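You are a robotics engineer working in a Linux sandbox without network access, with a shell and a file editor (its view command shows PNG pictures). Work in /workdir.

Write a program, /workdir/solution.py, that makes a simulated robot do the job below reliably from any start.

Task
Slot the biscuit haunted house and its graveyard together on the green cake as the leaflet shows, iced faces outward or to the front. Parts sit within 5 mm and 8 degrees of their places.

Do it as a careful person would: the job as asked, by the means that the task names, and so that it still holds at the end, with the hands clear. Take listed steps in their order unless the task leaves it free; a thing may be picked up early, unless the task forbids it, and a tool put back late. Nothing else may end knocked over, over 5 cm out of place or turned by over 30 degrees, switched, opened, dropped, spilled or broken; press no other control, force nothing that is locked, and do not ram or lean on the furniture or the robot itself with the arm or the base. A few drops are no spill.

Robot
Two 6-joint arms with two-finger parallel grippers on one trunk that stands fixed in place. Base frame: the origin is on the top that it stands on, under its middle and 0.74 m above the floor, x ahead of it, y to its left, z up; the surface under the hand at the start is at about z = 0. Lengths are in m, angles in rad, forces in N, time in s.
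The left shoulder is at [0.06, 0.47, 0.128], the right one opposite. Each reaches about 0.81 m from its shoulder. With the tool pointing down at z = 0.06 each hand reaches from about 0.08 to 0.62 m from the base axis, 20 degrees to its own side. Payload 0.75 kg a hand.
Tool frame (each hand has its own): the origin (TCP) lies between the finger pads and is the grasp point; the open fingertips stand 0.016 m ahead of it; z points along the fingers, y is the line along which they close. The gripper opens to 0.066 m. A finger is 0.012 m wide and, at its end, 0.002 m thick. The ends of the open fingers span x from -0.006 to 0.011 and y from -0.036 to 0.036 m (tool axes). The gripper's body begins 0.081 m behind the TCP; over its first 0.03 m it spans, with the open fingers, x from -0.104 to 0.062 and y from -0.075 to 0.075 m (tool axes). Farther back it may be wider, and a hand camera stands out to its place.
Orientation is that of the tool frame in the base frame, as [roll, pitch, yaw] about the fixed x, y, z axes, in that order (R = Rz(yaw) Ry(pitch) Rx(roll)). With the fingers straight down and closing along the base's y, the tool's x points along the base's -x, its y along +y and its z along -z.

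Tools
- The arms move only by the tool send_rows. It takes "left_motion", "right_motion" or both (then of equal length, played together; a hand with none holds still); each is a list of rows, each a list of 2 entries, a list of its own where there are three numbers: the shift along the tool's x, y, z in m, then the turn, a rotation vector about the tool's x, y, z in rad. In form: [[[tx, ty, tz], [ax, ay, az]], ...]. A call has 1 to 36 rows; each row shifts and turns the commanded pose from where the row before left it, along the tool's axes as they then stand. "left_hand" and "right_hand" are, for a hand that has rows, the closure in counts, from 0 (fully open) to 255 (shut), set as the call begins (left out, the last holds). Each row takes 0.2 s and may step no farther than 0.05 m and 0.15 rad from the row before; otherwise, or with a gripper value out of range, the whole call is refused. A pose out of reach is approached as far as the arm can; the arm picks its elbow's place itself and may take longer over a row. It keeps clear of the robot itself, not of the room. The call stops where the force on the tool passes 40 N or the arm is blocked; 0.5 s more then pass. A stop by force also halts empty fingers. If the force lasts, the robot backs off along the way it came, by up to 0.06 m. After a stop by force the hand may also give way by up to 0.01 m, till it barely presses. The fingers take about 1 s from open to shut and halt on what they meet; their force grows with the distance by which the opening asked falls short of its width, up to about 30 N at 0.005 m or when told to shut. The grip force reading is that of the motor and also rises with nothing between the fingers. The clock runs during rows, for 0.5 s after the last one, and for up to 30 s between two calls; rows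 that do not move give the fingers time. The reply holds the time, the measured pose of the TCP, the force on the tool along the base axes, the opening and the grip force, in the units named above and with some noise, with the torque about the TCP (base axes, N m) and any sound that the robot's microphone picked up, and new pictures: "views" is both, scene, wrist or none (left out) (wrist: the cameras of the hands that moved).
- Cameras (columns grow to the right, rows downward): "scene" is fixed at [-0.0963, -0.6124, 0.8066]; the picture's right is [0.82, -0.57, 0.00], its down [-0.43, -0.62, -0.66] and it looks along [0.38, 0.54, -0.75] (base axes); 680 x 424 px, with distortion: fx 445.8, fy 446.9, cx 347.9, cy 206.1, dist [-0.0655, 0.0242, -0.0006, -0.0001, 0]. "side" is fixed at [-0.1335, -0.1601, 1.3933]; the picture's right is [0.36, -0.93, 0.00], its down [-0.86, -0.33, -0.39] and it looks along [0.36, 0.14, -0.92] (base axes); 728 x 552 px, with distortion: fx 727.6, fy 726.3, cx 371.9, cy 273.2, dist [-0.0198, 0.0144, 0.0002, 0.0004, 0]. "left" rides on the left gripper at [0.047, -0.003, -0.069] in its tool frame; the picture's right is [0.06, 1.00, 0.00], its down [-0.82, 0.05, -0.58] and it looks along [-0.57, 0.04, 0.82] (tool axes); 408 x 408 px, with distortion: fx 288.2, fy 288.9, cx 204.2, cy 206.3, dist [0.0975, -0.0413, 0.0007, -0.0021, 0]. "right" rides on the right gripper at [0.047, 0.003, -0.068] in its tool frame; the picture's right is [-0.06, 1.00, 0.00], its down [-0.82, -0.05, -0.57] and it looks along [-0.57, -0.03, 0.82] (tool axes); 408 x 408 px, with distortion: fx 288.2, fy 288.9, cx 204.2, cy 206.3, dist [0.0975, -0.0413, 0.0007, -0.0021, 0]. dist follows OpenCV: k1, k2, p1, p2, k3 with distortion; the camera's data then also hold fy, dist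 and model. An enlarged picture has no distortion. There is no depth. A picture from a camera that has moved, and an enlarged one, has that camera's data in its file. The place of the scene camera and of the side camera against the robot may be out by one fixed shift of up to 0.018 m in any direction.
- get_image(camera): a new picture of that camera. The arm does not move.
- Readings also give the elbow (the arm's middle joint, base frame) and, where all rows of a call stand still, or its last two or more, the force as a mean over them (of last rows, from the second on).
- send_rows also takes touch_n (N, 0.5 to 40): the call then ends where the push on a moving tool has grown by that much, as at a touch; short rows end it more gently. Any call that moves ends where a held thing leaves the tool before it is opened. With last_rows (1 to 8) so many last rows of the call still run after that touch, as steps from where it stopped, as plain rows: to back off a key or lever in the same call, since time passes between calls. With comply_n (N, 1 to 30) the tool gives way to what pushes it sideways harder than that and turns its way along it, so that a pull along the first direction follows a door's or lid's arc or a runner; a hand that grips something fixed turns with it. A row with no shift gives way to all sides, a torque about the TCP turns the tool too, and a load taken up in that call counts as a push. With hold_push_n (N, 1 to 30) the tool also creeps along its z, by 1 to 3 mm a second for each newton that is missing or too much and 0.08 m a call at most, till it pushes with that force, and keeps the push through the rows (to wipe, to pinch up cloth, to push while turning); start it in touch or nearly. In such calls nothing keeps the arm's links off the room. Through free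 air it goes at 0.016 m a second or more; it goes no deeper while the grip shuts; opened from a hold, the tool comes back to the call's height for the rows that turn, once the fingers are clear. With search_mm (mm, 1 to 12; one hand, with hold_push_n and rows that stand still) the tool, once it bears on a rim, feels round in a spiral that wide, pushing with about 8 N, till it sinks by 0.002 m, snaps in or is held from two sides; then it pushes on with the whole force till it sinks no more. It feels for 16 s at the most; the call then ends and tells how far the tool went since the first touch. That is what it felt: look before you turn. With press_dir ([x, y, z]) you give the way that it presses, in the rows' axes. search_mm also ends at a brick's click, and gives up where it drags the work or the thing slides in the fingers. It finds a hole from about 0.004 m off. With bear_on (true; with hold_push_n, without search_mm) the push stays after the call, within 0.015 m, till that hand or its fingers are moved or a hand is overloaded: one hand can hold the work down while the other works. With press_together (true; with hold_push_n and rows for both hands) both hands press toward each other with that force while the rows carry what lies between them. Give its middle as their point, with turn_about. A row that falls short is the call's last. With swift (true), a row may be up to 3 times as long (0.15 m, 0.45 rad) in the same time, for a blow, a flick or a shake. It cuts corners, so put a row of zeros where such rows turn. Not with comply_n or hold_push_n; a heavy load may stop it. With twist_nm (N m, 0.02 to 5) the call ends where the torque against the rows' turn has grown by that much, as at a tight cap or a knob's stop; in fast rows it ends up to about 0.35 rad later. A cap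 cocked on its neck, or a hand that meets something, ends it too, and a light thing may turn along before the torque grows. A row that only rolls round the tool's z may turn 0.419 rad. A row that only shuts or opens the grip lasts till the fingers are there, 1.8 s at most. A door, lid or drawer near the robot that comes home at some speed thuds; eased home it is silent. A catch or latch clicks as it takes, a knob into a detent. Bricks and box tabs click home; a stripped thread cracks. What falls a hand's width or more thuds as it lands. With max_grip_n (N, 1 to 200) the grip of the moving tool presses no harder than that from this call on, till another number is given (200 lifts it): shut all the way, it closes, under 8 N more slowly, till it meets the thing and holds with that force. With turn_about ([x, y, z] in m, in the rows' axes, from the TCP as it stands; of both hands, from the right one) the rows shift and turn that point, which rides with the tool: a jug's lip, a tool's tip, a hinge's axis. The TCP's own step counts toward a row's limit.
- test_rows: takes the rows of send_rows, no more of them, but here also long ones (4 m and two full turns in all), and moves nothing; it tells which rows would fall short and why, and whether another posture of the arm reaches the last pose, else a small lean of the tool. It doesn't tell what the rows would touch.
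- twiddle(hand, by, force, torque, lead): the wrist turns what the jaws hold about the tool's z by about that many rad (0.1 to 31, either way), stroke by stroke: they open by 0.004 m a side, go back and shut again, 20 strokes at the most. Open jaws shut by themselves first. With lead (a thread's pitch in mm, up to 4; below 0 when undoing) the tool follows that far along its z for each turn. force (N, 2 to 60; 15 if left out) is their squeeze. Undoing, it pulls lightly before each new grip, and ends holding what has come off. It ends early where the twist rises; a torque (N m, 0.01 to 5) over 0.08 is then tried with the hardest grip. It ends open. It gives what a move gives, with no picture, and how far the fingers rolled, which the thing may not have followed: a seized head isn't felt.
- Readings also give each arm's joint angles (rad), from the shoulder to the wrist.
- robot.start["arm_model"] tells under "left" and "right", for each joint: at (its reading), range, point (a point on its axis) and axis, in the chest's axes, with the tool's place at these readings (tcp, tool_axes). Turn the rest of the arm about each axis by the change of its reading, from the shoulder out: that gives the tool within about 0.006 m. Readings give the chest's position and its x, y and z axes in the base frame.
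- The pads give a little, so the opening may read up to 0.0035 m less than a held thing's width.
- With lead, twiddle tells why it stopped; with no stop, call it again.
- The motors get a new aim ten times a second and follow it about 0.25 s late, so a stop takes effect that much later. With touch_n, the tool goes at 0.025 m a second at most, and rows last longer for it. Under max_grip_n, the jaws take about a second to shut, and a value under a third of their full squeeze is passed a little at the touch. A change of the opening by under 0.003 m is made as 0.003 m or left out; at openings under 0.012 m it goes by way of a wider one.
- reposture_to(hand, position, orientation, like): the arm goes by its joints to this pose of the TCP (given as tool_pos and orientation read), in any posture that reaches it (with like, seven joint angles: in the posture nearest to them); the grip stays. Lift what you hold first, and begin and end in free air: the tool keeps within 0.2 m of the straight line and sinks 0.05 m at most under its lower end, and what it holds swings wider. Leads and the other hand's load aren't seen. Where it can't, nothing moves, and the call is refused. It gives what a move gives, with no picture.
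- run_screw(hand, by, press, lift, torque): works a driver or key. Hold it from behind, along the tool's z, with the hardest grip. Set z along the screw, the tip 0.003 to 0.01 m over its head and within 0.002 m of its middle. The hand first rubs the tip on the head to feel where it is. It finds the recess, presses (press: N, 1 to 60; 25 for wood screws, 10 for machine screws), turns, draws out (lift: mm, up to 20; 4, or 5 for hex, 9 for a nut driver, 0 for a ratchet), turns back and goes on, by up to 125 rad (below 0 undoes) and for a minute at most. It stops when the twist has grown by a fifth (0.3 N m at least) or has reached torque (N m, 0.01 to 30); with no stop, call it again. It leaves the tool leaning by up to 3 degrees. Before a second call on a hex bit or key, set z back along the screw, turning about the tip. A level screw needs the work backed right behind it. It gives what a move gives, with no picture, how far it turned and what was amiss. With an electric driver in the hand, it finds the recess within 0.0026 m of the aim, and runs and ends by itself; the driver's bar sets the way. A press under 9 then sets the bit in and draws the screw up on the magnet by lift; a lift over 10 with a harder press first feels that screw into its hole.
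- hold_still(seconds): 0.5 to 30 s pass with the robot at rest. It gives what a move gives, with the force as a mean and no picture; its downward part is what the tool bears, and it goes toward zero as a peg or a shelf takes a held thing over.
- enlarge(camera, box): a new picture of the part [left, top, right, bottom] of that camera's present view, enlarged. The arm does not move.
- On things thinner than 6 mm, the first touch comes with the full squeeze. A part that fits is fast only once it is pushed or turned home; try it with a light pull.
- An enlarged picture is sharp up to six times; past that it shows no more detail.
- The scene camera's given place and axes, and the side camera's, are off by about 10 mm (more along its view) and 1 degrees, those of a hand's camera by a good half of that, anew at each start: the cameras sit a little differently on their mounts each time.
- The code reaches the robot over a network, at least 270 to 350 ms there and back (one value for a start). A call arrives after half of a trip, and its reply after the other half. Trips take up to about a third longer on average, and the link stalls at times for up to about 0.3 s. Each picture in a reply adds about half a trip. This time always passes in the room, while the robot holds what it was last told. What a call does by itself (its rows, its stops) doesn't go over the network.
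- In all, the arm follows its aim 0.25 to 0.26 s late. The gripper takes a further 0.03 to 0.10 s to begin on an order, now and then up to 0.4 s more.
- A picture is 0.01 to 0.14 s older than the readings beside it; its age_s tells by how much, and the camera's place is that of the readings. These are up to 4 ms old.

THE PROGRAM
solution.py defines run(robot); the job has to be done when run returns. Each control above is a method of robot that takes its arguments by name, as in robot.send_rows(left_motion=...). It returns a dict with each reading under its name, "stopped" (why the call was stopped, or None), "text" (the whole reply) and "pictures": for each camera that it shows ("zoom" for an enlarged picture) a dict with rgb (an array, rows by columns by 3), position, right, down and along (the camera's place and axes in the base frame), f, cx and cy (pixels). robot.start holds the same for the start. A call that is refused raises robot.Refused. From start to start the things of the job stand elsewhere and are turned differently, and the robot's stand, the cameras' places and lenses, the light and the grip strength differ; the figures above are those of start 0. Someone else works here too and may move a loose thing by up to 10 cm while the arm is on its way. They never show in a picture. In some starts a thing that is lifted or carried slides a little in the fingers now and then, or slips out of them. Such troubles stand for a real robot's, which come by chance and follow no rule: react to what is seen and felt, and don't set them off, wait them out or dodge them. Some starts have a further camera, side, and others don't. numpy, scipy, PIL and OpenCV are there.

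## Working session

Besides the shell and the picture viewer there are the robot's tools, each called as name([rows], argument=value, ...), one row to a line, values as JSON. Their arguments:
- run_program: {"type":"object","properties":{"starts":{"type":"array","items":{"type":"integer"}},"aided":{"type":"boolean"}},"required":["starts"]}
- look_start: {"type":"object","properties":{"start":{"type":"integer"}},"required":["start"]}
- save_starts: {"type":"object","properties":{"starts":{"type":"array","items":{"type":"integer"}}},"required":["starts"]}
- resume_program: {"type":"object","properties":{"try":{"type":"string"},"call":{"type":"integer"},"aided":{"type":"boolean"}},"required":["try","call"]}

Start 0 reads:
time: 0.0
left_tool_pos: [0.3781, 0.2417, 0.2156]
left_orientation: [3.135, -0.01, 3.14]
left_force: [-0.1, 0.6, -0.3]
left_ft_torque: [0.05, 0.0, -0.02]
left_finger_gap: 0.0659
left_grasp_force: 0.1
left_joint angles: [0.623, 0.115, 0.0, 1.468, 0.0, 1.571, 0.621]
left_elbow: [0.136, 0.4149, 0.419]
right_tool_pos: [0.3342, -0.1181, 0.2155]
right_orientation: [-3.131, -0.007, 3.142]
right_force: [1.3, -0.5, 0.3]
right_ft_torque: [-0.03, 0.0, 0.0]
right_finger_gap: 0.0659
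right_grasp_force: 0.1
right_joint angles: [0.909, 0.314, 0.0, 1.189, 0.0, 1.651, 0.908]
right_elbow: [0.152, -0.3519, 0.395]
chest position: [-0.0, 0.0, 0.1282]
chest axes: [[1.0, 0.0, 0.0], [0.0, 1.0, 0.0], [0.0, 0.0, 1.0]]
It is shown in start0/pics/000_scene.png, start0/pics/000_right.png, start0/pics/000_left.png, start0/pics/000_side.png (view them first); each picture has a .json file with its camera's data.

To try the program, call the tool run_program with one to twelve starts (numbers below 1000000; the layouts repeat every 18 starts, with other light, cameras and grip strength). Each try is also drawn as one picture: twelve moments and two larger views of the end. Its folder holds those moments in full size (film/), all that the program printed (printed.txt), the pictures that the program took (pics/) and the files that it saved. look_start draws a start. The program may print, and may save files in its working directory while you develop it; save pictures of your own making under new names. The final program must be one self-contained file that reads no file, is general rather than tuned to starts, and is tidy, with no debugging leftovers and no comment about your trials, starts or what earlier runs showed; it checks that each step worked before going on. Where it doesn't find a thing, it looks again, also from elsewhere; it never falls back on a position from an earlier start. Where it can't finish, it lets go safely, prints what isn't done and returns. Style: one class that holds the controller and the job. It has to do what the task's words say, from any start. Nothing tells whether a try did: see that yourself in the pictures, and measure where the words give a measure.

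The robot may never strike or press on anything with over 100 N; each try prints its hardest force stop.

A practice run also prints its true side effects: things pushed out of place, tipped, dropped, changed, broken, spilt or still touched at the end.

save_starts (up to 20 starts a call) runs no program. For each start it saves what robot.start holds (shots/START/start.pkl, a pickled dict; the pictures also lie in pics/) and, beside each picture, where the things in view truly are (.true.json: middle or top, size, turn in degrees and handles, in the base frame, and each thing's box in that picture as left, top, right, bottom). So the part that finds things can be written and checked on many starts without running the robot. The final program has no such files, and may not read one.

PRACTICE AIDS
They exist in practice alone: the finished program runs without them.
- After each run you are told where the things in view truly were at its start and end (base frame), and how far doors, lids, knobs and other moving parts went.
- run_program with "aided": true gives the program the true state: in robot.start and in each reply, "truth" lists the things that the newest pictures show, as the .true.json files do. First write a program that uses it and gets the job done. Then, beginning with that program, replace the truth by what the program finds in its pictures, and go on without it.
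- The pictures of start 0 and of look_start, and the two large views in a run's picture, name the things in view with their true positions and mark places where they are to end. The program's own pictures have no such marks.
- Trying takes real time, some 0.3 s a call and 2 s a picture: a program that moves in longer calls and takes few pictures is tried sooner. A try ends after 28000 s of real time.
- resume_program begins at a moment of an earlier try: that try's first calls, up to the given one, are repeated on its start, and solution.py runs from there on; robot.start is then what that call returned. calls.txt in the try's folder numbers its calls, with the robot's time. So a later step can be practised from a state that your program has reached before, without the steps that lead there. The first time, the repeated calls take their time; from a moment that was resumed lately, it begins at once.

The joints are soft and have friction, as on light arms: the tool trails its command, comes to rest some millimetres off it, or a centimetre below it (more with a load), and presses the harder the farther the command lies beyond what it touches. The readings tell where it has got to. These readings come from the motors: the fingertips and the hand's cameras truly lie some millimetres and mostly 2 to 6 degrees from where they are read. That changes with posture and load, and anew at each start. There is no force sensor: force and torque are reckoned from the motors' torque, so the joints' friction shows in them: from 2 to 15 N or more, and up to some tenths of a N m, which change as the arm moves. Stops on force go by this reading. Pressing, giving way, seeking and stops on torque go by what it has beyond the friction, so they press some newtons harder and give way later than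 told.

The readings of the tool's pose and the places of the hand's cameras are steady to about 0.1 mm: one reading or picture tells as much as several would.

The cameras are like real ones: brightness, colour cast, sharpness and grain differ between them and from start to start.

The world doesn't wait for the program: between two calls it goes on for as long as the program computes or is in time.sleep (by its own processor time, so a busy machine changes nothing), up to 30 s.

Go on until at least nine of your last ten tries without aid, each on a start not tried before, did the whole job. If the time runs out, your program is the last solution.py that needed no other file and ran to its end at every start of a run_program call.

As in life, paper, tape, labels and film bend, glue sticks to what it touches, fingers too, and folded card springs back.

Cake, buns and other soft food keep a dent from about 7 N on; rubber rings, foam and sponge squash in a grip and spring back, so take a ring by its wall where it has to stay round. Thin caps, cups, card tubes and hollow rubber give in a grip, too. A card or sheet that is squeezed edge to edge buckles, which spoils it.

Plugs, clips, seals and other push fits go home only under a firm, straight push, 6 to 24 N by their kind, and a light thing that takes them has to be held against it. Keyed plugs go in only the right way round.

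```bash
cd /workdir; ls -laR . | head -50; cat start0/pics/*.json | head -200; nproc; free -g; python3 -V
```

```text
.:
total 16
drwxr-xr-x  4 agent agent 4096 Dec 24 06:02 .
drwxr-xr-x 22 root  root  4096 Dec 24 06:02 ..
drwxr-xr-x  2 agent agent 4096 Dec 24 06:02 pics
drwxr-xr-x  3 agent agent 4096 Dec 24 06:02 start0

./pics:
total 8
drwxr-xr-x 2 agent agent 4096 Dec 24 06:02 .
drwxr-xr-x 4 agent agent 4096 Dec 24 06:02 ..

./start0:
total 12
drwxr-xr-x 3 agent agent 4096 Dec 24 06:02 .
drwxr-xr-x 4 agent agent 4096 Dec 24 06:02 ..
drwxr-xr-x 2 agent agent 4096 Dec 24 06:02 pics

./start0/pics:
total 1476
drwxr-xr-x 2 agent agent   4096 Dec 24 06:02 .
drwxr-xr-x 3 agent agent   4096 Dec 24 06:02 ..
-rw-r--r-- 1 agent agent    276 Jan  1  1970 000_left.json
-rw-r--r-- 1 agent agent 230215 Jan  1  1970 000_left.png
-rw-r--r-- 1 agent agent    279 Jan  1  1970 000_right.json
-rw-r--r-- 1 agent agent 247664 Jan  1  1970 000_right.png
-rw-r--r-- 1 agent agent    278 Jan  1  1970 000_scene.json
-rw-r--r-- 1 agent agent 460786 Jan  1  1970 000_scene.png
-rw-r--r-- 1 agent agent    277 Jan  1  1970 000_side.json
-rw-r--r-- 1 agent agent 538858 Jan  1  1970 000_side.png
{"position": [0.3316, 0.2381, 0.2846], "right": [-0.0582, 0.9982, 0.0092], "down": [0.8223, 0.0427, 0.5673], "along": [0.566, 0.0406, -0.8235], "f": 288.2, "cx": 204.2, "cy": 206.3, "fy": 288.9, "dist": [0.0975, -0.0413, 0.0007, -0.0021, 0], "model": "radial", "age_s": 0.034}{"position": [0.2884, -0.1145, 0.2838], "right": [0.0593, 0.9982, -0.0094], "down": [0.8209, -0.0435, 0.5693], "along": [0.5679, -0.0414, -0.822], "f": 288.2, "cx": 204.2, "cy": 206.3, "fy": 288.9, "dist": [0.0975, -0.0413, 0.0007, -0.0021, 0], "model": "radial", "age_s": 0.027}{"position": [-0.0963, -0.6124, 0.8066], "right": [0.8212, -0.5707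, 0.0], "down": [-0.4277, -0.6155, -0.662], "along": [0.3778, 0.5436, -0.7495], "f": 445.8, "cx": 347.9, "cy": 206.1, "fy": 446.9, "dist": [-0.0655, 0.0242, -0.0006, -0.0001, 0], "model": "radial", "age_s": 0.02}{"position": [-0.1335, -0.1601, 1.3933], "right": [0.3559, -0.9345, 0.0], "down": [-0.862, -0.3283, -0.3862], "along": [0.3609, 0.1374, -0.9224], "f": 727.6, "cx": 371.9, "cy": 273.2, "fy": 726.3, "dist": [-0.0198, 0.0144, 0.0002, 0.0004, 0], "model": "radial", "age_s": 0.023}2
               total        used        free      shared  buff/cache   available
Mem:               3           0           3           0           0           3
Swap:              0           0           0
Python 3.13.15
```

View /workdir/start0/pics/000_scene.png

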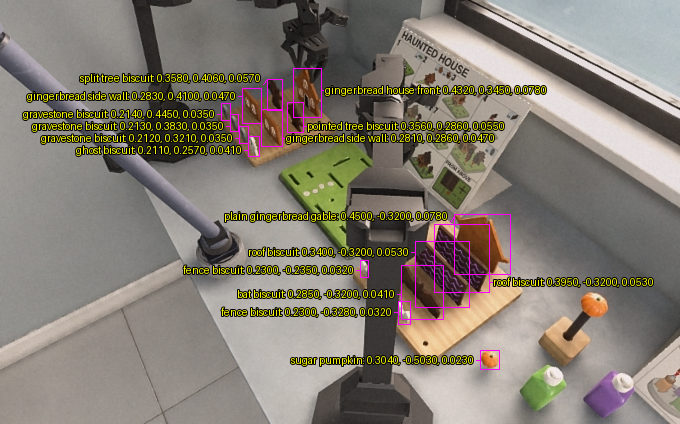

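View /workdir/start0/pics/000_side.png

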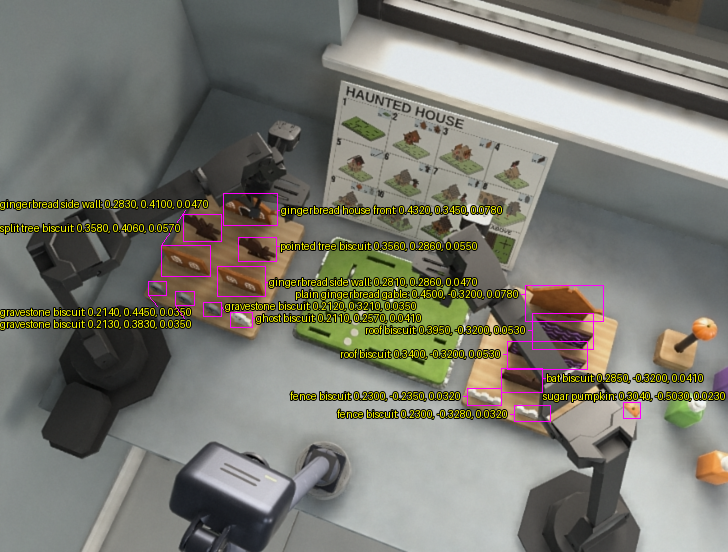

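View /workdir/start0/pics/000_left.png

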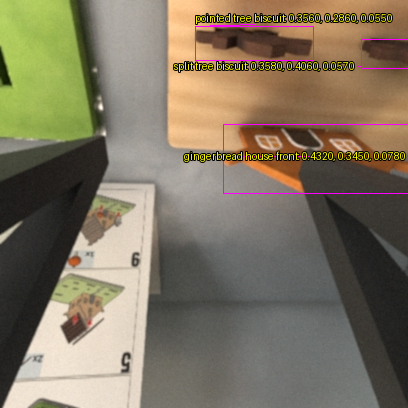

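View /workdir/start0/pics/000_right.png

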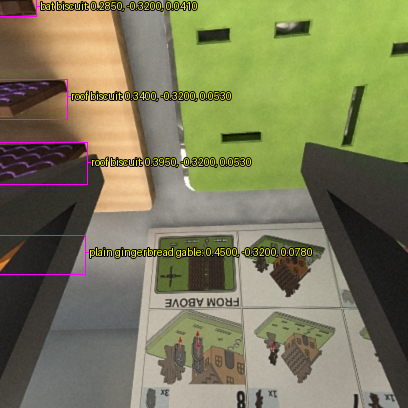

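save_starts(starts=[0,1,2,3,4,5,6,7,8,9,10,11,12,13,14,15,16,17])

```text
shots/0: start.pkl, pics/000_scene.true.json, pics/000_right.true.json, pics/000_left.true.json, pics/000_side.true.json
shots/1: start.pkl, pics/000_scene.true.json, pics/000_right.true.json, pics/000_left.true.json, pics/000_side.true.json
shots/2: start.pkl, pics/000_scene.true.json, pics/000_right.true.json, pics/000_left.true.json, pics/000_side.true.json
shots/3: start.pkl, pics/000_scene.true.json, pics/000_right.true.json, pics/000_left.true.json, pics/000_side.true.json
shots/4: start.pkl, pics/000_scene.true.json, pics/000_right.true.json, pics/000_left.true.json, pics/000_side.true.json
shots/5: start.pkl, pics/000_scene.true.json, pics/000_right.true.json, pics/000_left.true.json, pics/000_side.true.json
shots/6: start.pkl, pics/000_scene.true.json, pics/000_right.true.json, pics/000_left.true.json, pics/000_side.true.json
shots/7: start.pkl, pics/000_scene.true.json, pics/000_right.true.json, pics/000_left.true.json, pics/000_side.true.json
shots/8: start.pkl, pics/000_scene.true.json, pics/000_right.true.json, pics/000_left.true.json, pics/000_side.true.json
shots/9: start.pkl, pics/000_scene.true.json, pics/000_right.true.json, pics/000_left.true.json, pics/000_side.true.json
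shots/10: start.pkl, pics/000_scene.true.json, pics/000_right.true.json, pics/000_left.true.json, pics/000_side.true.json
shots/11: start.pkl, pics/000_scene.true.json, pics/000_right.true.json, pics/000_left.true.json, pics/000_side.true.json
shots/12: start.pkl, pics/000_scene.true.json, pics/000_right.true.json, pics/000_left.true.json, pics/000_side.true.json
shots/13: start.pkl, pics/000_scene.true.json, pics/000_right.true.json, pics/000_left.true.json, pics/000_side.true.json
shots/14: start.pkl, pics/000_scene.true.json, pics/000_right.true.json, pics/000_left.true.json, pics/000_side.true.json
shots/15: start.pkl, pics/000_scene.true.json, pics/000_right.true.json, pics/000_left.true.json, pics/000_side.true.json
shots/16: start.pkl, pics/000_scene.true.json, pics/000_right.true.json, pics/000_left.true.json, pics/000_side.true.json
shots/17: start.pkl, pics/000_scene.true.json, pics/000_right.true.json, pics/000_left.true.json, pics/000_side.true.json
```

look_start(start=1)

```text
time: 0.0
left_tool_pos: [0.3422, 0.2412, 0.2542]
left_orientation: [3.135, -0.007, 3.141]
left_force: [-0.4, 0.0, -0.1]
left_ft_torque: [-0.01, -0.03, 0.01]
left_finger_gap: 0.066
left_grasp_force: 0.1
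left_joint angles: [0.681, 0.024, 0.0, 1.454, 0.0, 1.674, 0.681]
left_elbow: [0.112, 0.4279, 0.4269]
right_tool_pos: [0.344, -0.0822, 0.214]
right_orientation: [-3.131, -0.01, -3.14]
right_force: [0.5, 0.9, 0.6]
right_ft_torque: [0.0, 0.01, -0.05]
right_finger_gap: 0.066
right_grasp_force: 0.1
right_joint angles: [0.937, 0.461, 0.0, 0.965, 0.002, 1.731, 0.935]
right_elbow: [0.1711, -0.3202, 0.3701]
chest position: [-0.0001, -0.0, 0.1279]
chest axes: [[1.0, 0.0004, 0.0], [-0.0004, 1.0, 0.0], [0.0, 0.0, 1.0]]
pictures: runs/002_start1/pics/000_scene.png, runs/002_start1/pics/000_right.png, runs/002_start1/pics/000_left.png, runs/002_start1/pics/000_side.png
```

```bash
cd /workdir; ls -R shots/0 runs; cat shots/0/pics/000_side.true.json; echo; cat shots/0/pics/000_scene.true.json; python3 -c "
import pickle
d=pickle.load(open('shots/0/start.pkl','rb'))
for k,v in d.items():
    if k=='pictures':
        for c,p in v.items(): print(c,{a:(b if a!='rgb' else b.shape) for a,b in p.items()})
    else: print(k,':',v)
"; pip list 2>/dev/null; which gcc g++ cc clang
```

```text
runs:
002_start1

runs/002_start1:
pics

runs/002_start1/pics:
000_left.json
000_left.png
000_right.json
000_right.png
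000_scene.json
000_scene.png
000_side.json
000_side.png

shots/0:
pics
start.pkl

shots/0/pics:
000_left.json
000_left.png
000_left.true.json
000_right.json
000_right.png
000_right.true.json
000_scene.json
000_scene.png
000_scene.true.json
000_side.json
000_side.png
000_side.true.json
{"time_s": 0.0, "things": [{"name": "gingerbread house front", "centre": [0.432, 0.345, 0.078], "size": [0.153, 0.007, 0.145], "yaw": -91.0, "tilt": 0, "foot_top_z": [0.006, 0.151], "box": [223, 193, 277, 225]}, {"name": "gingerbread side wall", "centre": [0.283, 0.41, 0.047], "size": [0.091, 0.007, 0.082], "yaw": -91.0, "tilt": 0, "foot_top_z": [0.006, 0.088], "box": [161, 245, 210, 276]}, {"name": "gingerbread side wall", "centre": [0.281, 0.286, 0.047], "size": [0.091, 0.007, 0.082], "yaw": -91.0, "tilt": 0, "foot_top_z": [0.006, 0.088], "box": [217, 266, 265, 296]}, {"name": "split tree biscuit", "centre": [0.358, 0.406, 0.057], "size": [0.084, 0.007, 0.102], "yaw": -91.0, "tilt": 0, "foot_top_z": [0.006, 0.108], "box": [183, 214, 221, 241]}, {"name": "pointed tree biscuit", "centre": [0.356, 0.286, 0.055], "size": [0.084, 0.007, 0.098], "yaw": -91.0, "tilt": 0, "foot_top_z": [0.006, 0.104], "box": [238, 237, 276, 261]}, {"name": "ghost biscuit", "centre": [0.211, 0.257, 0.041], "size": [0.044, 0.007, 0.07], "yaw": -91.0, "tilt": 0, "foot_top_z": [0.006, 0.076], "box": [230, 312, 252, 327]}, {"name": "gravestone biscuit", "centre": [0.214, 0.445, 0.035], "size": [0.032, 0.007, 0.058], "yaw": -91.0, "tilt": 0, "foot_top_z": [0.006, 0.064], "box": [148, 281, 166, 295]}, {"name": "gravestone biscuit", "centre": [0.213, 0.383, 0.035], "size": [0.032, 0.007, 0.058], "yaw": -91.0, "tilt": 0, "foot_top_z": [0.006, 0.064], "box": [175, 291, 194, 305]}, {"name": "gravestone biscuit", "centre": [0.212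, 0.321, 0.035], "size": [0.032, 0.007, 0.058], "yaw": -91.0, "tilt": 0, "foot_top_z": [0.006, 0.064], "box": [203, 302, 221, 316]}, {"name": "plain gingerbread gable", "centre": [0.45, -0.32, 0.078], "size": [0.153, 0.007, 0.145], "yaw": -90.0, "tilt": 0, "foot_top_z": [0.006, 0.151], "box": [525, 285, 603, 321]}, {"name": "bat biscuit", "centre": [0.285, -0.32, 0.041], "size": [0.132, 0.007, 0.07], "yaw": -90.0, "tilt": 0, "foot_top_z": [0.006, 0.076], "box": [501, 368, 542, 392]}, {"name": "roof biscuit", "centre": [0.34, -0.32, 0.053], "size": [0.136, 0.007, 0.093], "yaw": -90.0, "tilt": 0, "foot_top_z": [0.006, 0.099], "box": [507, 341, 587, 369]}, {"name": "roof biscuit", "centre": [0.395, -0.32, 0.053], "size": [0.136, 0.007, 0.093], "yaw": -90.0, "tilt": 0, "foot_top_z": [0.006, 0.099], "box": [532, 313, 593, 349]}, {"name": "sugar pumpkin", "centre": [0.304, -0.503, 0.023], "size": [0.032, 0.032, 0.045], "yaw": -19.0, "tilt": 0, "foot_top_z": [0.0, 0.045], "box": [623, 402, 640, 418]}, {"name": "fence biscuit", "centre": [0.23, -0.235, 0.032], "size": [0.062, 0.007, 0.051], "yaw": -90.0, "tilt": 0, "foot_top_z": [0.006, 0.057], "box": [467, 388, 501, 405]}, {"name": "fence biscuit", "centre": [0.23, -0.328, 0.032], "size": [0.062, 0.007, 0.051], "yaw": -90.0, "tilt": 0, "foot_top_z": [0.006, 0.057], "box": [514, 405, 550, 421]}]}
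{"time_s": 0.0, "things": [{"name": "gingerbread house front", "centre": [0.432, 0.345, 0.078], "size": [0.153, 0.007, 0.145], "yaw": -91.0, "tilt": 0, "foot_top_z": [0.006, 0.151], "box": [293, 68, 321, 117]}, {"name": "gingerbread side wall", "centre": [0.283, 0.41, 0.047], "size": [0.091, 0.007, 0.082], "yaw": -91.0, "tilt": 0, "foot_top_z": [0.006, 0.088], "box": [242, 88, 261, 123]}, {"name": "gingerbread side wall", "centre": [0.281, 0.286, 0.047], "size": [0.091, 0.007, 0.082], "yaw": -91.0, "tilt": 0, "foot_top_z": [0.006, 0.088], "box": [261, 109, 282, 146]}, {"name": "split tree biscuit", "centre": [0.358, 0.406, 0.057], "size": [0.084, 0.007, 0.102], "yaw": -91.0, "tilt": 0, "foot_top_z": [0.006, 0.108], "box": [267, 79, 282, 110]}, {"name": "pointed tree biscuit", "centre": [0.356, 0.286, 0.055], "size": [0.084, 0.007, 0.098], "yaw": -91.0, "tilt": 0, "foot_top_z": [0.006, 0.104], "box": [287, 102, 303, 132]}, {"name": "ghost biscuit", "centre": [0.211, 0.257, 0.041], "size": [0.044, 0.007, 0.07], "yaw": -91.0, "tilt": 0, "foot_top_z": [0.006, 0.076], "box": [248, 136, 259, 156]}, {"name": "gravestone biscuit", "centre": [0.214, 0.445, 0.035], "size": [0.032, 0.007, 0.058], "yaw": -91.0, "tilt": 0, "foot_top_z": [0.006, 0.064], "box": [221, 103, 230, 120]}, {"name": "gravestone biscuit", "centre": [0.213, 0.383, 0.035], "size": [0.032, 0.007, 0.058], "yaw": -91.0, "tilt": 0, "foot_top_z": [0.006, 0.064], "box": [230, 114, 238, 131]}, {"name": "gravestone biscuit", "centre": [0.212, 0.321, 0.035], "size": [0.032, 0.007, 0.058], "yaw": -91.0, "tilt": 0, "foot_top_z": [0.006, 0.064], "box": [239, 126, 248, 143]}, {"name": "plain gingerbread gable", "centre": [0.45, -0.32, 0.078], "size": [0.153, 0.007, 0.145], "yaw": -90.0, "tilt": 0, "foot_top_z": [0.006, 0.151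], "box": [454, 214, 510, 274]}, {"name": "bat biscuit", "centre": [0.285, -0.32, 0.041], "size": [0.132, 0.007, 0.07], "yaw": -90.0, "tilt": 0, "foot_top_z": [0.006, 0.076], "box": [401, 265, 443, 319]}, {"name": "roof biscuit", "centre": [0.34, -0.32, 0.053], "size": [0.136, 0.007, 0.093], "yaw": -90.0, "tilt": 0, "foot_top_z": [0.006, 0.099], "box": [415, 241, 469, 307]}, {"name": "roof biscuit", "centre": [0.395, -0.32, 0.053], "size": [0.136, 0.007, 0.093], "yaw": -90.0, "tilt": 0, "foot_top_z": [0.006, 0.099], "box": [434, 224, 489, 292]}, {"name": "sugar pumpkin", "centre": [0.304, -0.503, 0.023], "size": [0.032, 0.032, 0.045], "yaw": -19.0, "tilt": 0, "foot_top_z": [0.0, 0.045], "box": [480, 350, 499, 369]}, {"name": "fence biscuit", "centre": [0.23, -0.235, 0.032], "size": [0.062, 0.007, 0.051], "yaw": -90.0, "tilt": 0, "foot_top_z": [0.006, 0.057], "box": [360, 260, 368, 277]}, {"name": "fence biscuit", "centre": [0.23, -0.328, 0.032], "size": [0.062, 0.007, 0.051], "yaw": -90.0, "tilt": 0, "foot_top_z": [0.006, 0.057], "box": [398, 301, 410, 324]}]}stopped : None
text : time: 0.0
left_tool_pos: [0.3781, 0.2417, 0.2156]
left_orientation: [3.135, -0.01, 3.14]
left_force: [-0.1, 0.6, -0.3]
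left_ft_torque: [0.05, 0.0, -0.02]
left_finger_gap: 0.0659
left_grasp_force: 0.1
left_joint angles: [0.623, 0.115, 0.0, 1.468, 0.0, 1.571, 0.621]
left_elbow: [0.136, 0.4149, 0.419]
right_tool_pos: [0.3342, -0.1181, 0.2155]
right_orientation: [-3.131, -0.007, 3.142]
right_force: [1.3, -0.5, 0.3]
right_ft_torque: [-0.03, 0.0, 0.0]
right_finger_gap: 0.0659
right_grasp_force: 0.1
right_joint angles: [0.909, 0.314, 0.0, 1.189, 0.0, 1.651, 0.908]
right_elbow: [0.152, -0.3519, 0.395]
chest position: [-0.0, 0.0, 0.1282]
chest axes: [[1.0, 0.0, 0.0], [0.0, 1.0, 0.0], [0.0, 0.0, 1.0]]
time : 0.0
left_tool_pos : [0.3781, 0.2417, 0.2156]
left_orientation : [3.135, -0.01, 3.14]
left_force : [-0.1, 0.6, -0.3]
left_ft_torque : [0.05, 0.0, -0.02]
left_finger_gap : 0.0659
left_grasp_force : 0.1
left_joint angles : [0.623, 0.115, 0.0, 1.468, 0.0, 1.571, 0.621]
left_elbow : [0.136, 0.4149, 0.419]
right_tool_pos : [0.3342, -0.1181, 0.2155]
right_orientation : [-3.131, -0.007, 3.142]
right_force : [1.3, -0.5, 0.3]
right_ft_torque : [-0.03, 0.0, 0.0]
right_finger_gap : 0.0659
right_grasp_force : 0.1
right_joint angles : [0.909, 0.314, 0.0, 1.189, 0.0, 1.651, 0.908]
right_elbow : [0.152, -0.3519, 0.395]
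chest position : [-0.0, 0.0, 0.1282]
chest axes : [[1.0, 0.0, 0.0], [0.0, 1.0, 0.0], [0.0, 0.0, 1.0]]
scene {'position': array([-0.0963, -0.6124,  0.8066]), 'right': array([ 0.8212, -0.5707,  0.    ]), 'down': array([-0.4277, -0.6155, -0.662 ]), 'along': array([ 0.3778,  0.5436, -0.7495]), 'f': 445.8, 'cx': 347.9, 'cy': 206.1, 'fy': 446.9, 'dist': array([-0.0655,  0.0242, -0.0006, -0.0001,  0.    ]), 'model': 'radial', 'age_s': 0.02, 'rgb': (424, 680, 3)}
right {'position': array([ 0.2884, -0.1145,  0.2838]), 'right': array([ 0.0593,  0.9982, -0.0094]), 'down': array([ 0.8209, -0.0435,  0.5693]), 'along': array([ 0.5679, -0.0414, -0.822 ]), 'f': 288.2, 'cx': 204.2, 'cy': 206.3, 'fy': 288.9, 'dist': array([ 0.0975, -0.0413,  0.0007, -0.0021,  0.    ]), 'model': 'radial', 'age_s': 0.027, 'rgb': (408, 408, 3)}
left {'position': array([0.3316, 0.2381, 0.2846]), 'right': array([-0.0582,  0.9982,  0.0092]), 'down': array([0.8223, 0.0427, 0.5673]), 'along': array([ 0.566 ,  0.0406, -0.8235]), 'f': 288.2, 'cx': 204.2, 'cy': 206.3, 'fy': 288.9, 'dist': array([ 0.0975, -0.0413,  0.0007, -0.0021,  0.    ]), 'model': 'radial', 'age_s': 0.034, 'rgb': (408, 408, 3)}
side {'position': array([-0.1335, -0.1601,  1.3933]), 'right': array([ 0.3559, -0.9345,  0.    ]), 'down': array([-0.862 , -0.3283, -0.3862]), 'along': array([ 0.3609,  0.1374, -0.9224]), 'f': 727.6, 'cx': 371.9, 'cy': 273.2, 'fy': 726.3, 'dist': array([-0.0198,  0.0144,  0.0002,  0.0004,  0.    ]), 'model': 'radial', 'age_s': 0.023, 'rgb': (552, 728, 3)}
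arm_model : {'left': {'at': [0.62273, 0.11606, 0.0, 1.4673, 0.0, 1.57115, 0.62081], 'range': [[-3.05433, 3.05433], [-1.81514, 1.22173], [0.0, 0.0], [0.03491, 3.10669], [-3.05433, 3.05433], [-1.8326, 2.19911], [-3.05433, 3.05433]], 'point': [[0.06, 0.47, -0.048], [0.06, 0.47, 0.0], [0.06, 0.47, 0.0], [0.1363, 0.4152, 0.2911], [0.2987, 0.2986, 0.2886], [0.3799, 0.2403, 0.2874], [0.3788, 0.2411, 0.1826]], 'axis': [[0.0, 0.0, -1.0], [0.5833, 0.8123, 0.0], [0.0, 0.0, 0.0], [0.5833, 0.8123, 0.0], [-0.8122, 0.5832, 0.0125], [0.5833, 0.8123, -0.0001], [0.0106, -0.0075, 0.9999]], 'slides': [False, False, False, False, False, False, False], 'tcp': [0.3779, 0.2418, 0.0876], 'tool_axes': [[-1.0, 0.0011, 0.0098], [0.0012, 1.0, 0.0075], [-0.0098, 0.0075, -0.9999]]}, 'right': {'at': [0.90897, 0.31398, 0.0, 1.18892, 0.00035, 1.65126, 0.90775], 'range': [[-3.05433, 3.05433], [-1.81514, 1.22173], [0.0, 0.0], [0.03491, 3.10669], [-3.05433, 3.05433], [-1.8326, 2.19911], [-3.05433, 3.05433]], 'point': [[0.06, -0.47, -0.048], [0.06, -0.47, 0.0], [0.06, -0.47, 0.0], [0.1517, -0.3522, 0.267], [0.2744, -0.1948, 0.2805], [0.3357, -0.1161, 0.2873], [0.3348, -0.1171, 0.1826]], 'axis': [[0.0, 0.0, 1.0], [-0.7889, 0.6145, 0.0], [0.0, 0.0, 0.0], [-0.7889, 0.6145, 0.0], [0.6131, 0.7871, 0.0677], [-0.7889, 0.6145, 0.0003], [-0.008, -0.0097, -0.9999]], 'slides': [False, False, False, False, False, False, False], 'tcp': [0.3342, -0.118, 0.0876], 'tool_axes': [[-1.0, -0.0006, 0.0072], [-0.0006, 1.0, -0.0097], [-0.0072, -0.0097, -0.9999]]}}which: no gcc in (/usr/local/sbin:/usr/local/bin:/usr/sbin:/usr/bin:/sbin:/bin)
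which: no g++ in (/usr/local/sbin:/usr/local/bin:/usr/sbin:/usr/bin:/sbin:/bin)
which: no cc in (/usr/local/sbin:/usr/local/bin:/usr/sbin:/usr/bin:/sbin:/bin)
which: no clang in (/usr/local/sbin:/usr/local/bin:/usr/sbin:/usr/bin:/sbin:/bin)
```

View /workdir/runs/002_start1/pics/000_side.png

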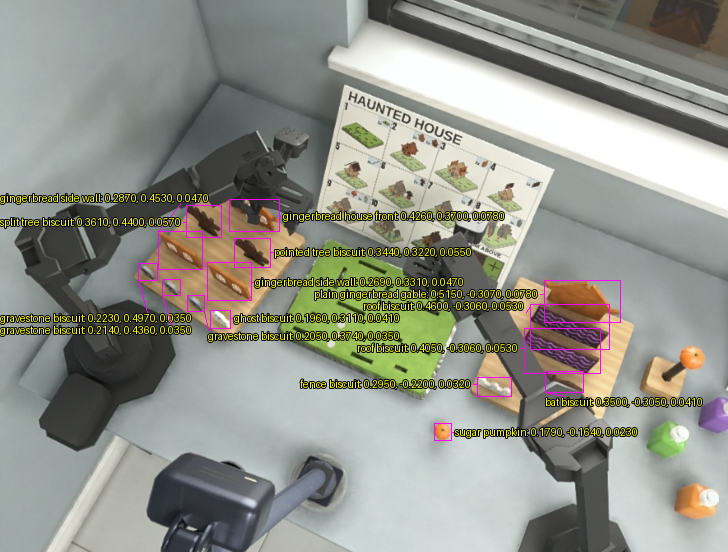

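```bash
cd /workdir; python3 -c "
import numpy, scipy, cv2, PIL; print(numpy.__version__, scipy.__version__, cv2.__version__, PIL.__version__)"
python3 -c "import matplotlib" ; python3 -c "import numba"; python3 -c "import mujoco"
cat > /tmp/m.py <<'E'
import pickle, numpy as np, cv2, json, glob
ims=[]
for s in range(18):
    d=pickle.load(open(f'shots/{s}/start.pkl','rb'))
    print(s, list(d['pictures']), d['left_tool_pos'], d['right_tool_pos'], d['pictures']['scene']['position'], d['pictures']['scene']['along'],d['pictures']['scene']['f'], d['pictures']['scene']['rgb'].shape, d['pictures']['left']['f'], d['pictures']['left']['rgb'].shape)
    im=d['pictures']['side']['rgb'][60:500,100:728].copy()
    cv2.putText(im,str(s),(10,30),0,1,(255,0,0),2)
    ims.append(im)
for k in range(2):
    M=np.vstack([np.hstack(ims[k*9+r*3:k*9+r*3+3]) for r in range(3)])
    cv2.imwrite(f'/tmp/side{k}.png',M[...,::-1])
for s in range(18):
    seen={}
    for f in glob.glob(f'shots/{s}/pics/*.true.json'):
        for t in json.load(open(f))['things']:
            seen[(t['name'],tuple(t['centre']))]=t
    print(s, len(seen))
    for k,t in sorted(seen.items()):
        if s<3 or t['name'] in('gingerbread house front','plain gingerbread gable','sugar pumpkin'):print('   ',t['name'],t['centre'],t['size'],t['yaw'],t['tilt'])
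E
python3 /tmp/m.py
```

```text
2.3.5 1.16.1 4.12.0 12.3.0
0 ['scene', 'right', 'left', 'side'] [0.3781, 0.2417, 0.2156] [0.3342, -0.1181, 0.2155] [-0.0963 -0.6124  0.8066] [ 0.3778  0.5436 -0.7495] 445.8 (424, 680, 3) 288.2 (408, 408, 3)
1 ['scene', 'right', 'left', 'side'] [0.3422, 0.2412, 0.2542] [0.344, -0.0822, 0.214] [-0.2269 -0.8279  0.9142] [ 0.4563  0.6576 -0.5995] 542.5 (424, 680, 3) 288.2 (408, 408, 3)
2 ['scene', 'right', 'left', 'side'] [0.3001, 0.3332, 0.3272] [0.2903, 0.0026, 0.2129] [-0.4943 -1.2605  1.5734] [ 0.3796  0.6232 -0.6837] 542.5 (424, 680, 3) 288.2 (408, 408, 3)
3 ['scene', 'right', 'left', 'side'] [0.3049, 0.1809, 0.2425] [0.2785, -0.0814, 0.259] [0.6083 0.5013 0.9236] [-0.365  -0.4241 -0.8288] 462.1 (424, 680, 3) 288.2 (408, 408, 3)
4 ['scene', 'right', 'left', 'side'] [0.3126, 0.167, 0.2687] [0.3454, -0.0775, 0.2143] [-0.058  -0.8599  1.0592] [ 0.2668  0.6281 -0.731 ] 483.4 (424, 680, 3) 288.2 (408, 408, 3)
5 ['scene', 'right', 'left', 'side'] [0.3228, 0.1459, 0.2162] [0.3418, -0.0919, 0.2152] [ 0.6303 -0.5497  0.7801] [-0.3566  0.552  -0.7537] 366.1 (424, 680, 3) 288.2 (408, 408, 3)
6 ['scene', 'right', 'left', 'side'] [0.2852, 0.2104, 0.2951] [0.3464, -0.0729, 0.2142] [ 0.2501 -0.5643  0.8906] [ 0.0561  0.5567 -0.8288] 337.3 (424, 680, 3) 288.2 (408, 408, 3)
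7 ['scene', 'right', 'left', 'side'] [0.3264, 0.1378, 0.2357] [0.33, -0.1289, 0.2153] [-0.1065 -0.6631  0.7052] [ 0.4963  0.6096 -0.6181] 542.5 (424, 680, 3) 288.2 (408, 408, 3)
8 ['scene', 'right', 'left', 'side'] [0.3078, 0.3439, 0.2381] [0.396, -0.4702, 0.2038] [-0.2609 -0.784   1.0384] [ 0.4396  0.5928 -0.6748] 542.5 (424, 680, 3) 288.2 (408, 408, 3)
9 ['scene', 'right', 'left', 'side'] [0.3732, 0.19, 0.2156] [0.334, -0.118, 0.2366] [-0.1805 -0.9557  0.8478] [ 0.404   0.7144 -0.5714] 542.5 (424, 680, 3) 288.2 (408, 408, 3)
10 ['scene', 'right', 'left', 'side'] [0.3222, 0.1478, 0.2156] [0.3451, -0.0796, 0.2146] [-0.8139 -1.4412  1.3782] [ 0.517   0.656  -0.5499] 542.5 (424, 680, 3) 288.2 (408, 408, 3)
11 ['scene', 'right', 'left', 'side'] [0.2861, 0.209, 0.3058] [0.2889, -0.0284, 0.2596] [-0.0636 -0.6274  1.1244] [ 0.3044  0.5455 -0.7809] 537.6 (424, 680, 3) 288.2 (408, 408, 3)
12 ['scene', 'right', 'left', 'side'] [0.363, 0.208, 0.2162] [0.2847, -0.0543, 0.2143] [ 0.0467 -0.5719  0.7855] [ 0.2787  0.5944 -0.7543] 424.5 (424, 680, 3) 288.2 (408, 408, 3)
13 ['scene', 'right', 'left', 'side'] [0.3163, 0.4835, 0.2642] [0.3958, -0.4698, 0.2044] [-0.0049 -0.4999  0.9237] [ 0.2707  0.5424 -0.7953] 440.8 (424, 680, 3) 288.2 (408, 408, 3)
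14 ['scene', 'right', 'left', 'side'] [0.3339, 0.3072, 0.2828] [0.3956, -0.4696, 0.2042] [-0.2183 -1.2401  1.1897] [ 0.3132  0.7463 -0.5873] 542.5 (424, 680, 3) 288.2 (408, 408, 3)
15 ['scene', 'right', 'left', 'side'] [0.3606, 0.3997, 0.3025] [0.3959, -0.4701, 0.2046] [-0.0866 -0.465   0.9223] [ 0.367   0.5374 -0.7593] 441.6 (424, 680, 3) 288.2 (408, 408, 3)
16 ['scene', 'right', 'left', 'side'] [0.2699, 0.3622, 0.3268] [0.2899, 0.0035, 0.2135] [ 0.6341 -0.2799  0.9289] [-0.3549  0.415  -0.8378] 378.0 (424, 680, 3) 288.2 (408, 408, 3)
17 ['scene', 'right', 'left', 'side'] [0.3242, 0.1423, 0.2156] [0.3318, -0.1228, 0.2149] [-0.3858 -0.7073  1.0129] [ 0.5385  0.5134 -0.6681] 542.5 (424, 680, 3) 288.2 (408, 408, 3)
0 16
    bat biscuit [0.285, -0.32, 0.041] [0.132, 0.007, 0.07] -90.0 0
    fence biscuit [0.23, -0.328, 0.032] [0.062, 0.007, 0.051] -90.0 0
    fence biscuit [0.23, -0.235, 0.032] [0.062, 0.007, 0.051] -90.0 0
    ghost biscuit [0.211, 0.257, 0.041] [0.044, 0.007, 0.07] -91.0 0
    gingerbread house front [0.432, 0.345, 0.078] [0.153, 0.007, 0.145] -91.0 0
    gingerbread side wall [0.281, 0.286, 0.047] [0.091, 0.007, 0.082] -91.0 0
    gingerbread side wall [0.283, 0.41, 0.047] [0.091, 0.007, 0.082] -91.0 0
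    gravestone biscuit [0.212, 0.321, 0.035] [0.032, 0.007, 0.058] -91.0 0
    gravestone biscuit [0.213, 0.383, 0.035] [0.032, 0.007, 0.058] -91.0 0
    gravestone biscuit [0.214, 0.445, 0.035] [0.032, 0.007, 0.058] -91.0 0
    plain gingerbread gable [0.45, -0.32, 0.078] [0.153, 0.007, 0.145] -90.0 0
    pointed tree biscuit [0.356, 0.286, 0.055] [0.084, 0.007, 0.098] -91.0 0
    roof biscuit [0.34, -0.32, 0.053] [0.136, 0.007, 0.093] -90.0 0
    roof biscuit [0.395, -0.32, 0.053] [0.136, 0.007, 0.093] -90.0 0
    split tree biscuit [0.358, 0.406, 0.057] [0.084, 0.007, 0.102] -91.0 0
    sugar pumpkin [0.304, -0.503, 0.023] [0.032, 0.032, 0.045] -19.0 0
1 16
    bat biscuit [0.35, -0.305, 0.041] [0.132, 0.007, 0.07] -91.0 0
    fence biscuit [0.295, -0.313, 0.032] [0.062, 0.007, 0.051] -91.0 0
    fence biscuit [0.295, -0.22, 0.032] [0.062, 0.007, 0.051] -91.0 0
    ghost biscuit [0.196, 0.311, 0.041] [0.044, 0.007, 0.07] -98.0 0
    gingerbread house front [0.426, 0.37, 0.078] [0.153, 0.007, 0.145] -98.0 0
    gingerbread side wall [0.269, 0.331, 0.047] [0.091, 0.007, 0.082] -98.0 0
    gingerbread side wall [0.287, 0.453, 0.047] [0.091, 0.007, 0.082] -98.0 0
    gravestone biscuit [0.205, 0.374, 0.035] [0.032, 0.007, 0.058] -98.0 0
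    gravestone biscuit [0.214, 0.436, 0.035] [0.032, 0.007, 0.058] -98.0 0
    gravestone biscuit [0.223, 0.497, 0.035] [0.032, 0.007, 0.058] -98.0 0
    plain gingerbread gable [0.515, -0.307, 0.078] [0.153, 0.007, 0.145] -91.0 0
    pointed tree biscuit [0.344, 0.322, 0.055] [0.084, 0.007, 0.098] -98.0 0
    roof biscuit [0.405, -0.306, 0.053] [0.136, 0.007, 0.093] -91.0 0
    roof biscuit [0.46, -0.306, 0.053] [0.136, 0.007, 0.093] -91.0 0
    split tree biscuit [0.361, 0.44, 0.057] [0.084, 0.007, 0.102] -98.0 0
    sugar pumpkin [0.179, -0.164, 0.023] [0.032, 0.032, 0.045] -27.0 0
2 16
    bat biscuit [0.176, -0.204, 0.041] [0.132, 0.007, 0.07] -87.0 0
    fence biscuit [0.118, -0.121, 0.032] [0.062, 0.007, 0.051] -87.0 0
    fence biscuit [0.122, -0.214, 0.032] [0.062, 0.007, 0.051] -87.0 0
    ghost biscuit [0.188, 0.438, 0.041] [0.044, 0.007, 0.07] -95.0 0
    gingerbread house front [0.415, 0.509, 0.078] [0.153, 0.007, 0.145] -95.0 0
    gingerbread side wall [0.26, 0.461, 0.047] [0.091, 0.007, 0.082] -95.0 0
    gingerbread side wall [0.271, 0.585, 0.047] [0.091, 0.007, 0.082] -95.0 0
    gravestone biscuit [0.194, 0.501, 0.035] [0.032, 0.007, 0.058] -95.0 0
    gravestone biscuit [0.199, 0.563, 0.035] [0.032, 0.007, 0.058] -95.0 0
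    gravestone biscuit [0.205, 0.625, 0.035] [0.032, 0.007, 0.058] -95.0 0
    plain gingerbread gable [0.341, -0.196, 0.078] [0.153, 0.007, 0.145] -87.0 0
    pointed tree biscuit [0.335, 0.457, 0.055] [0.084, 0.007, 0.098] -95.0 0
    roof biscuit [0.231, -0.201, 0.053] [0.136, 0.007, 0.093] -87.0 0
    roof biscuit [0.286, -0.199, 0.053] [0.136, 0.007, 0.093] -87.0 0
    split tree biscuit [0.346, 0.576, 0.057] [0.084, 0.007, 0.102] -95.0 0
    sugar pumpkin [0.552, -0.148, 0.023] [0.032, 0.032, 0.045] 56.0 0
3 16
    gingerbread house front [0.394, 0.354, 0.078] [0.153, 0.007, 0.145] -104.0 0
    plain gingerbread gable [0.472, -0.3, 0.078] [0.153, 0.007, 0.145] -87.0 0
    sugar pumpkin [0.015, -0.194, 0.023] [0.032, 0.032, 0.045] -13.0 0
4 16
    gingerbread house front [0.44, 0.359, 0.078] [0.153, 0.007, 0.145] -90.0 0
    plain gingerbread gable [0.45, -0.27, 0.078] [0.153, 0.007, 0.145] -90.0 0
    sugar pumpkin [0.225, -0.46, 0.023] [0.032, 0.032, 0.045] 39.0 0
5 16
    gingerbread house front [0.469, 0.375, 0.078] [0.153, 0.007, 0.145] -86.0 0
    plain gingerbread gable [0.431, -0.323, 0.078] [0.153, 0.007, 0.145] -87.0 0
    sugar pumpkin [0.562, -0.306, 0.023] [0.032, 0.032, 0.045] 15.0 0
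6 16
    gingerbread house front [0.426, 0.371, 0.078] [0.153, 0.007, 0.145] -89.0 0
    plain gingerbread gable [0.45, -0.27, 0.078] [0.153, 0.007, 0.145] -90.0 0
    sugar pumpkin [0.252, -0.434, 0.023] [0.032, 0.032, 0.045] 173.0 0
7 16
    gingerbread house front [0.427, 0.371, 0.078] [0.153, 0.007, 0.145] -84.0 0
    plain gingerbread gable [0.515, -0.356, 0.078] [0.153, 0.007, 0.145] -91.0 0
    sugar pumpkin [0.052, -0.099, 0.023] [0.032, 0.032, 0.045] 41.0 0
8 16
    gingerbread house front [0.442, 0.475, 0.078] [0.153, 0.007, 0.145] -93.0 0
    plain gingerbread gable [0.382, -0.164, 0.078] [0.153, 0.007, 0.145] -76.0 0
    sugar pumpkin [0.241, -0.376, 0.018] [0.032, 0.032, 0.045] 147.0 137
9 16
    gingerbread house front [0.449, 0.362, 0.078] [0.153, 0.007, 0.145] -92.0 0
    plain gingerbread gable [0.402, -0.39, 0.078] [0.153, 0.007, 0.145] -112.0 0
    sugar pumpkin [0.164, -0.022, 0.023] [0.032, 0.032, 0.045] -71.0 0
10 16
    gingerbread house front [0.43, 0.385, 0.078] [0.153, 0.007, 0.145] -81.0 0
    plain gingerbread gable [0.474, -0.35, 0.078] [0.153, 0.007, 0.145] -87.0 0
    sugar pumpkin [0.097, -0.108, 0.023] [0.032, 0.032, 0.045] -31.0 0
11 16
    gingerbread house front [0.441, 0.385, 0.078] [0.153, 0.007, 0.145] -88.0 0
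    plain gingerbread gable [0.442, -0.262, 0.078] [0.153, 0.007, 0.145] -93.0 0
    sugar pumpkin [0.081, -0.192, 0.023] [0.032, 0.032, 0.045] -122.0 0
12 16
    gingerbread house front [0.411, 0.385, 0.078] [0.153, 0.007, 0.145] -96.0 0
    plain gingerbread gable [0.431, -0.3, 0.078] [0.153, 0.007, 0.145] -82.0 0
    sugar pumpkin [0.05, -0.143, 0.023] [0.032, 0.032, 0.045] 106.0 0
13 16
    gingerbread house front [0.435, 0.523, 0.078] [0.153, 0.007, 0.145] -83.0 0
    plain gingerbread gable [0.45, -0.17, 0.078] [0.153, 0.007, 0.145] -90.0 0
    sugar pumpkin [0.332, -0.349, 0.023] [0.032, 0.032, 0.045] -36.0 0
14 16
    gingerbread house front [0.424, 0.461, 0.078] [0.153, 0.007, 0.145] -89.0 0
    plain gingerbread gable [0.388, -0.229, 0.078] [0.153, 0.007, 0.145] -91.0 0
    sugar pumpkin [0.553, -0.242, 0.023] [0.032, 0.032, 0.045] -162.0 0
15 16
    gingerbread house front [0.407, 0.485, 0.078] [0.153, 0.007, 0.145] -87.0 0
    plain gingerbread gable [0.462, -0.208, 0.078] [0.153, 0.007, 0.145] -92.0 0
    sugar pumpkin [0.069, -0.161, 0.023] [0.032, 0.032, 0.045] 105.0 0
16 16
    gingerbread house front [0.433, 0.497, 0.078] [0.153, 0.007, 0.145] -92.0 0
    plain gingerbread gable [0.431, -0.166, 0.078] [0.153, 0.007, 0.145] -93.0 0
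    sugar pumpkin [0.319, -0.308, 0.012] [0.032, 0.032, 0.045] 38.0 66
17 16
    gingerbread house front [0.47, 0.365, 0.078] [0.153, 0.007, 0.145] -87.0 0
    plain gingerbread gable [0.437, -0.376, 0.078] [0.153, 0.007, 0.145] -95.0 0
    sugar pumpkin [0.133, -0.326, 0.023] [0.032, 0.032, 0.045] 157.0 0Traceback (most recent call last):
  File "<string>", line 1, in <module>
    import matplotlib
ModuleNotFoundError: No module named 'matplotlib'
Traceback (most recent call last):
  File "<string>", line 1, in <module>
    import numba
ModuleNotFoundError: No module named 'numba'
```

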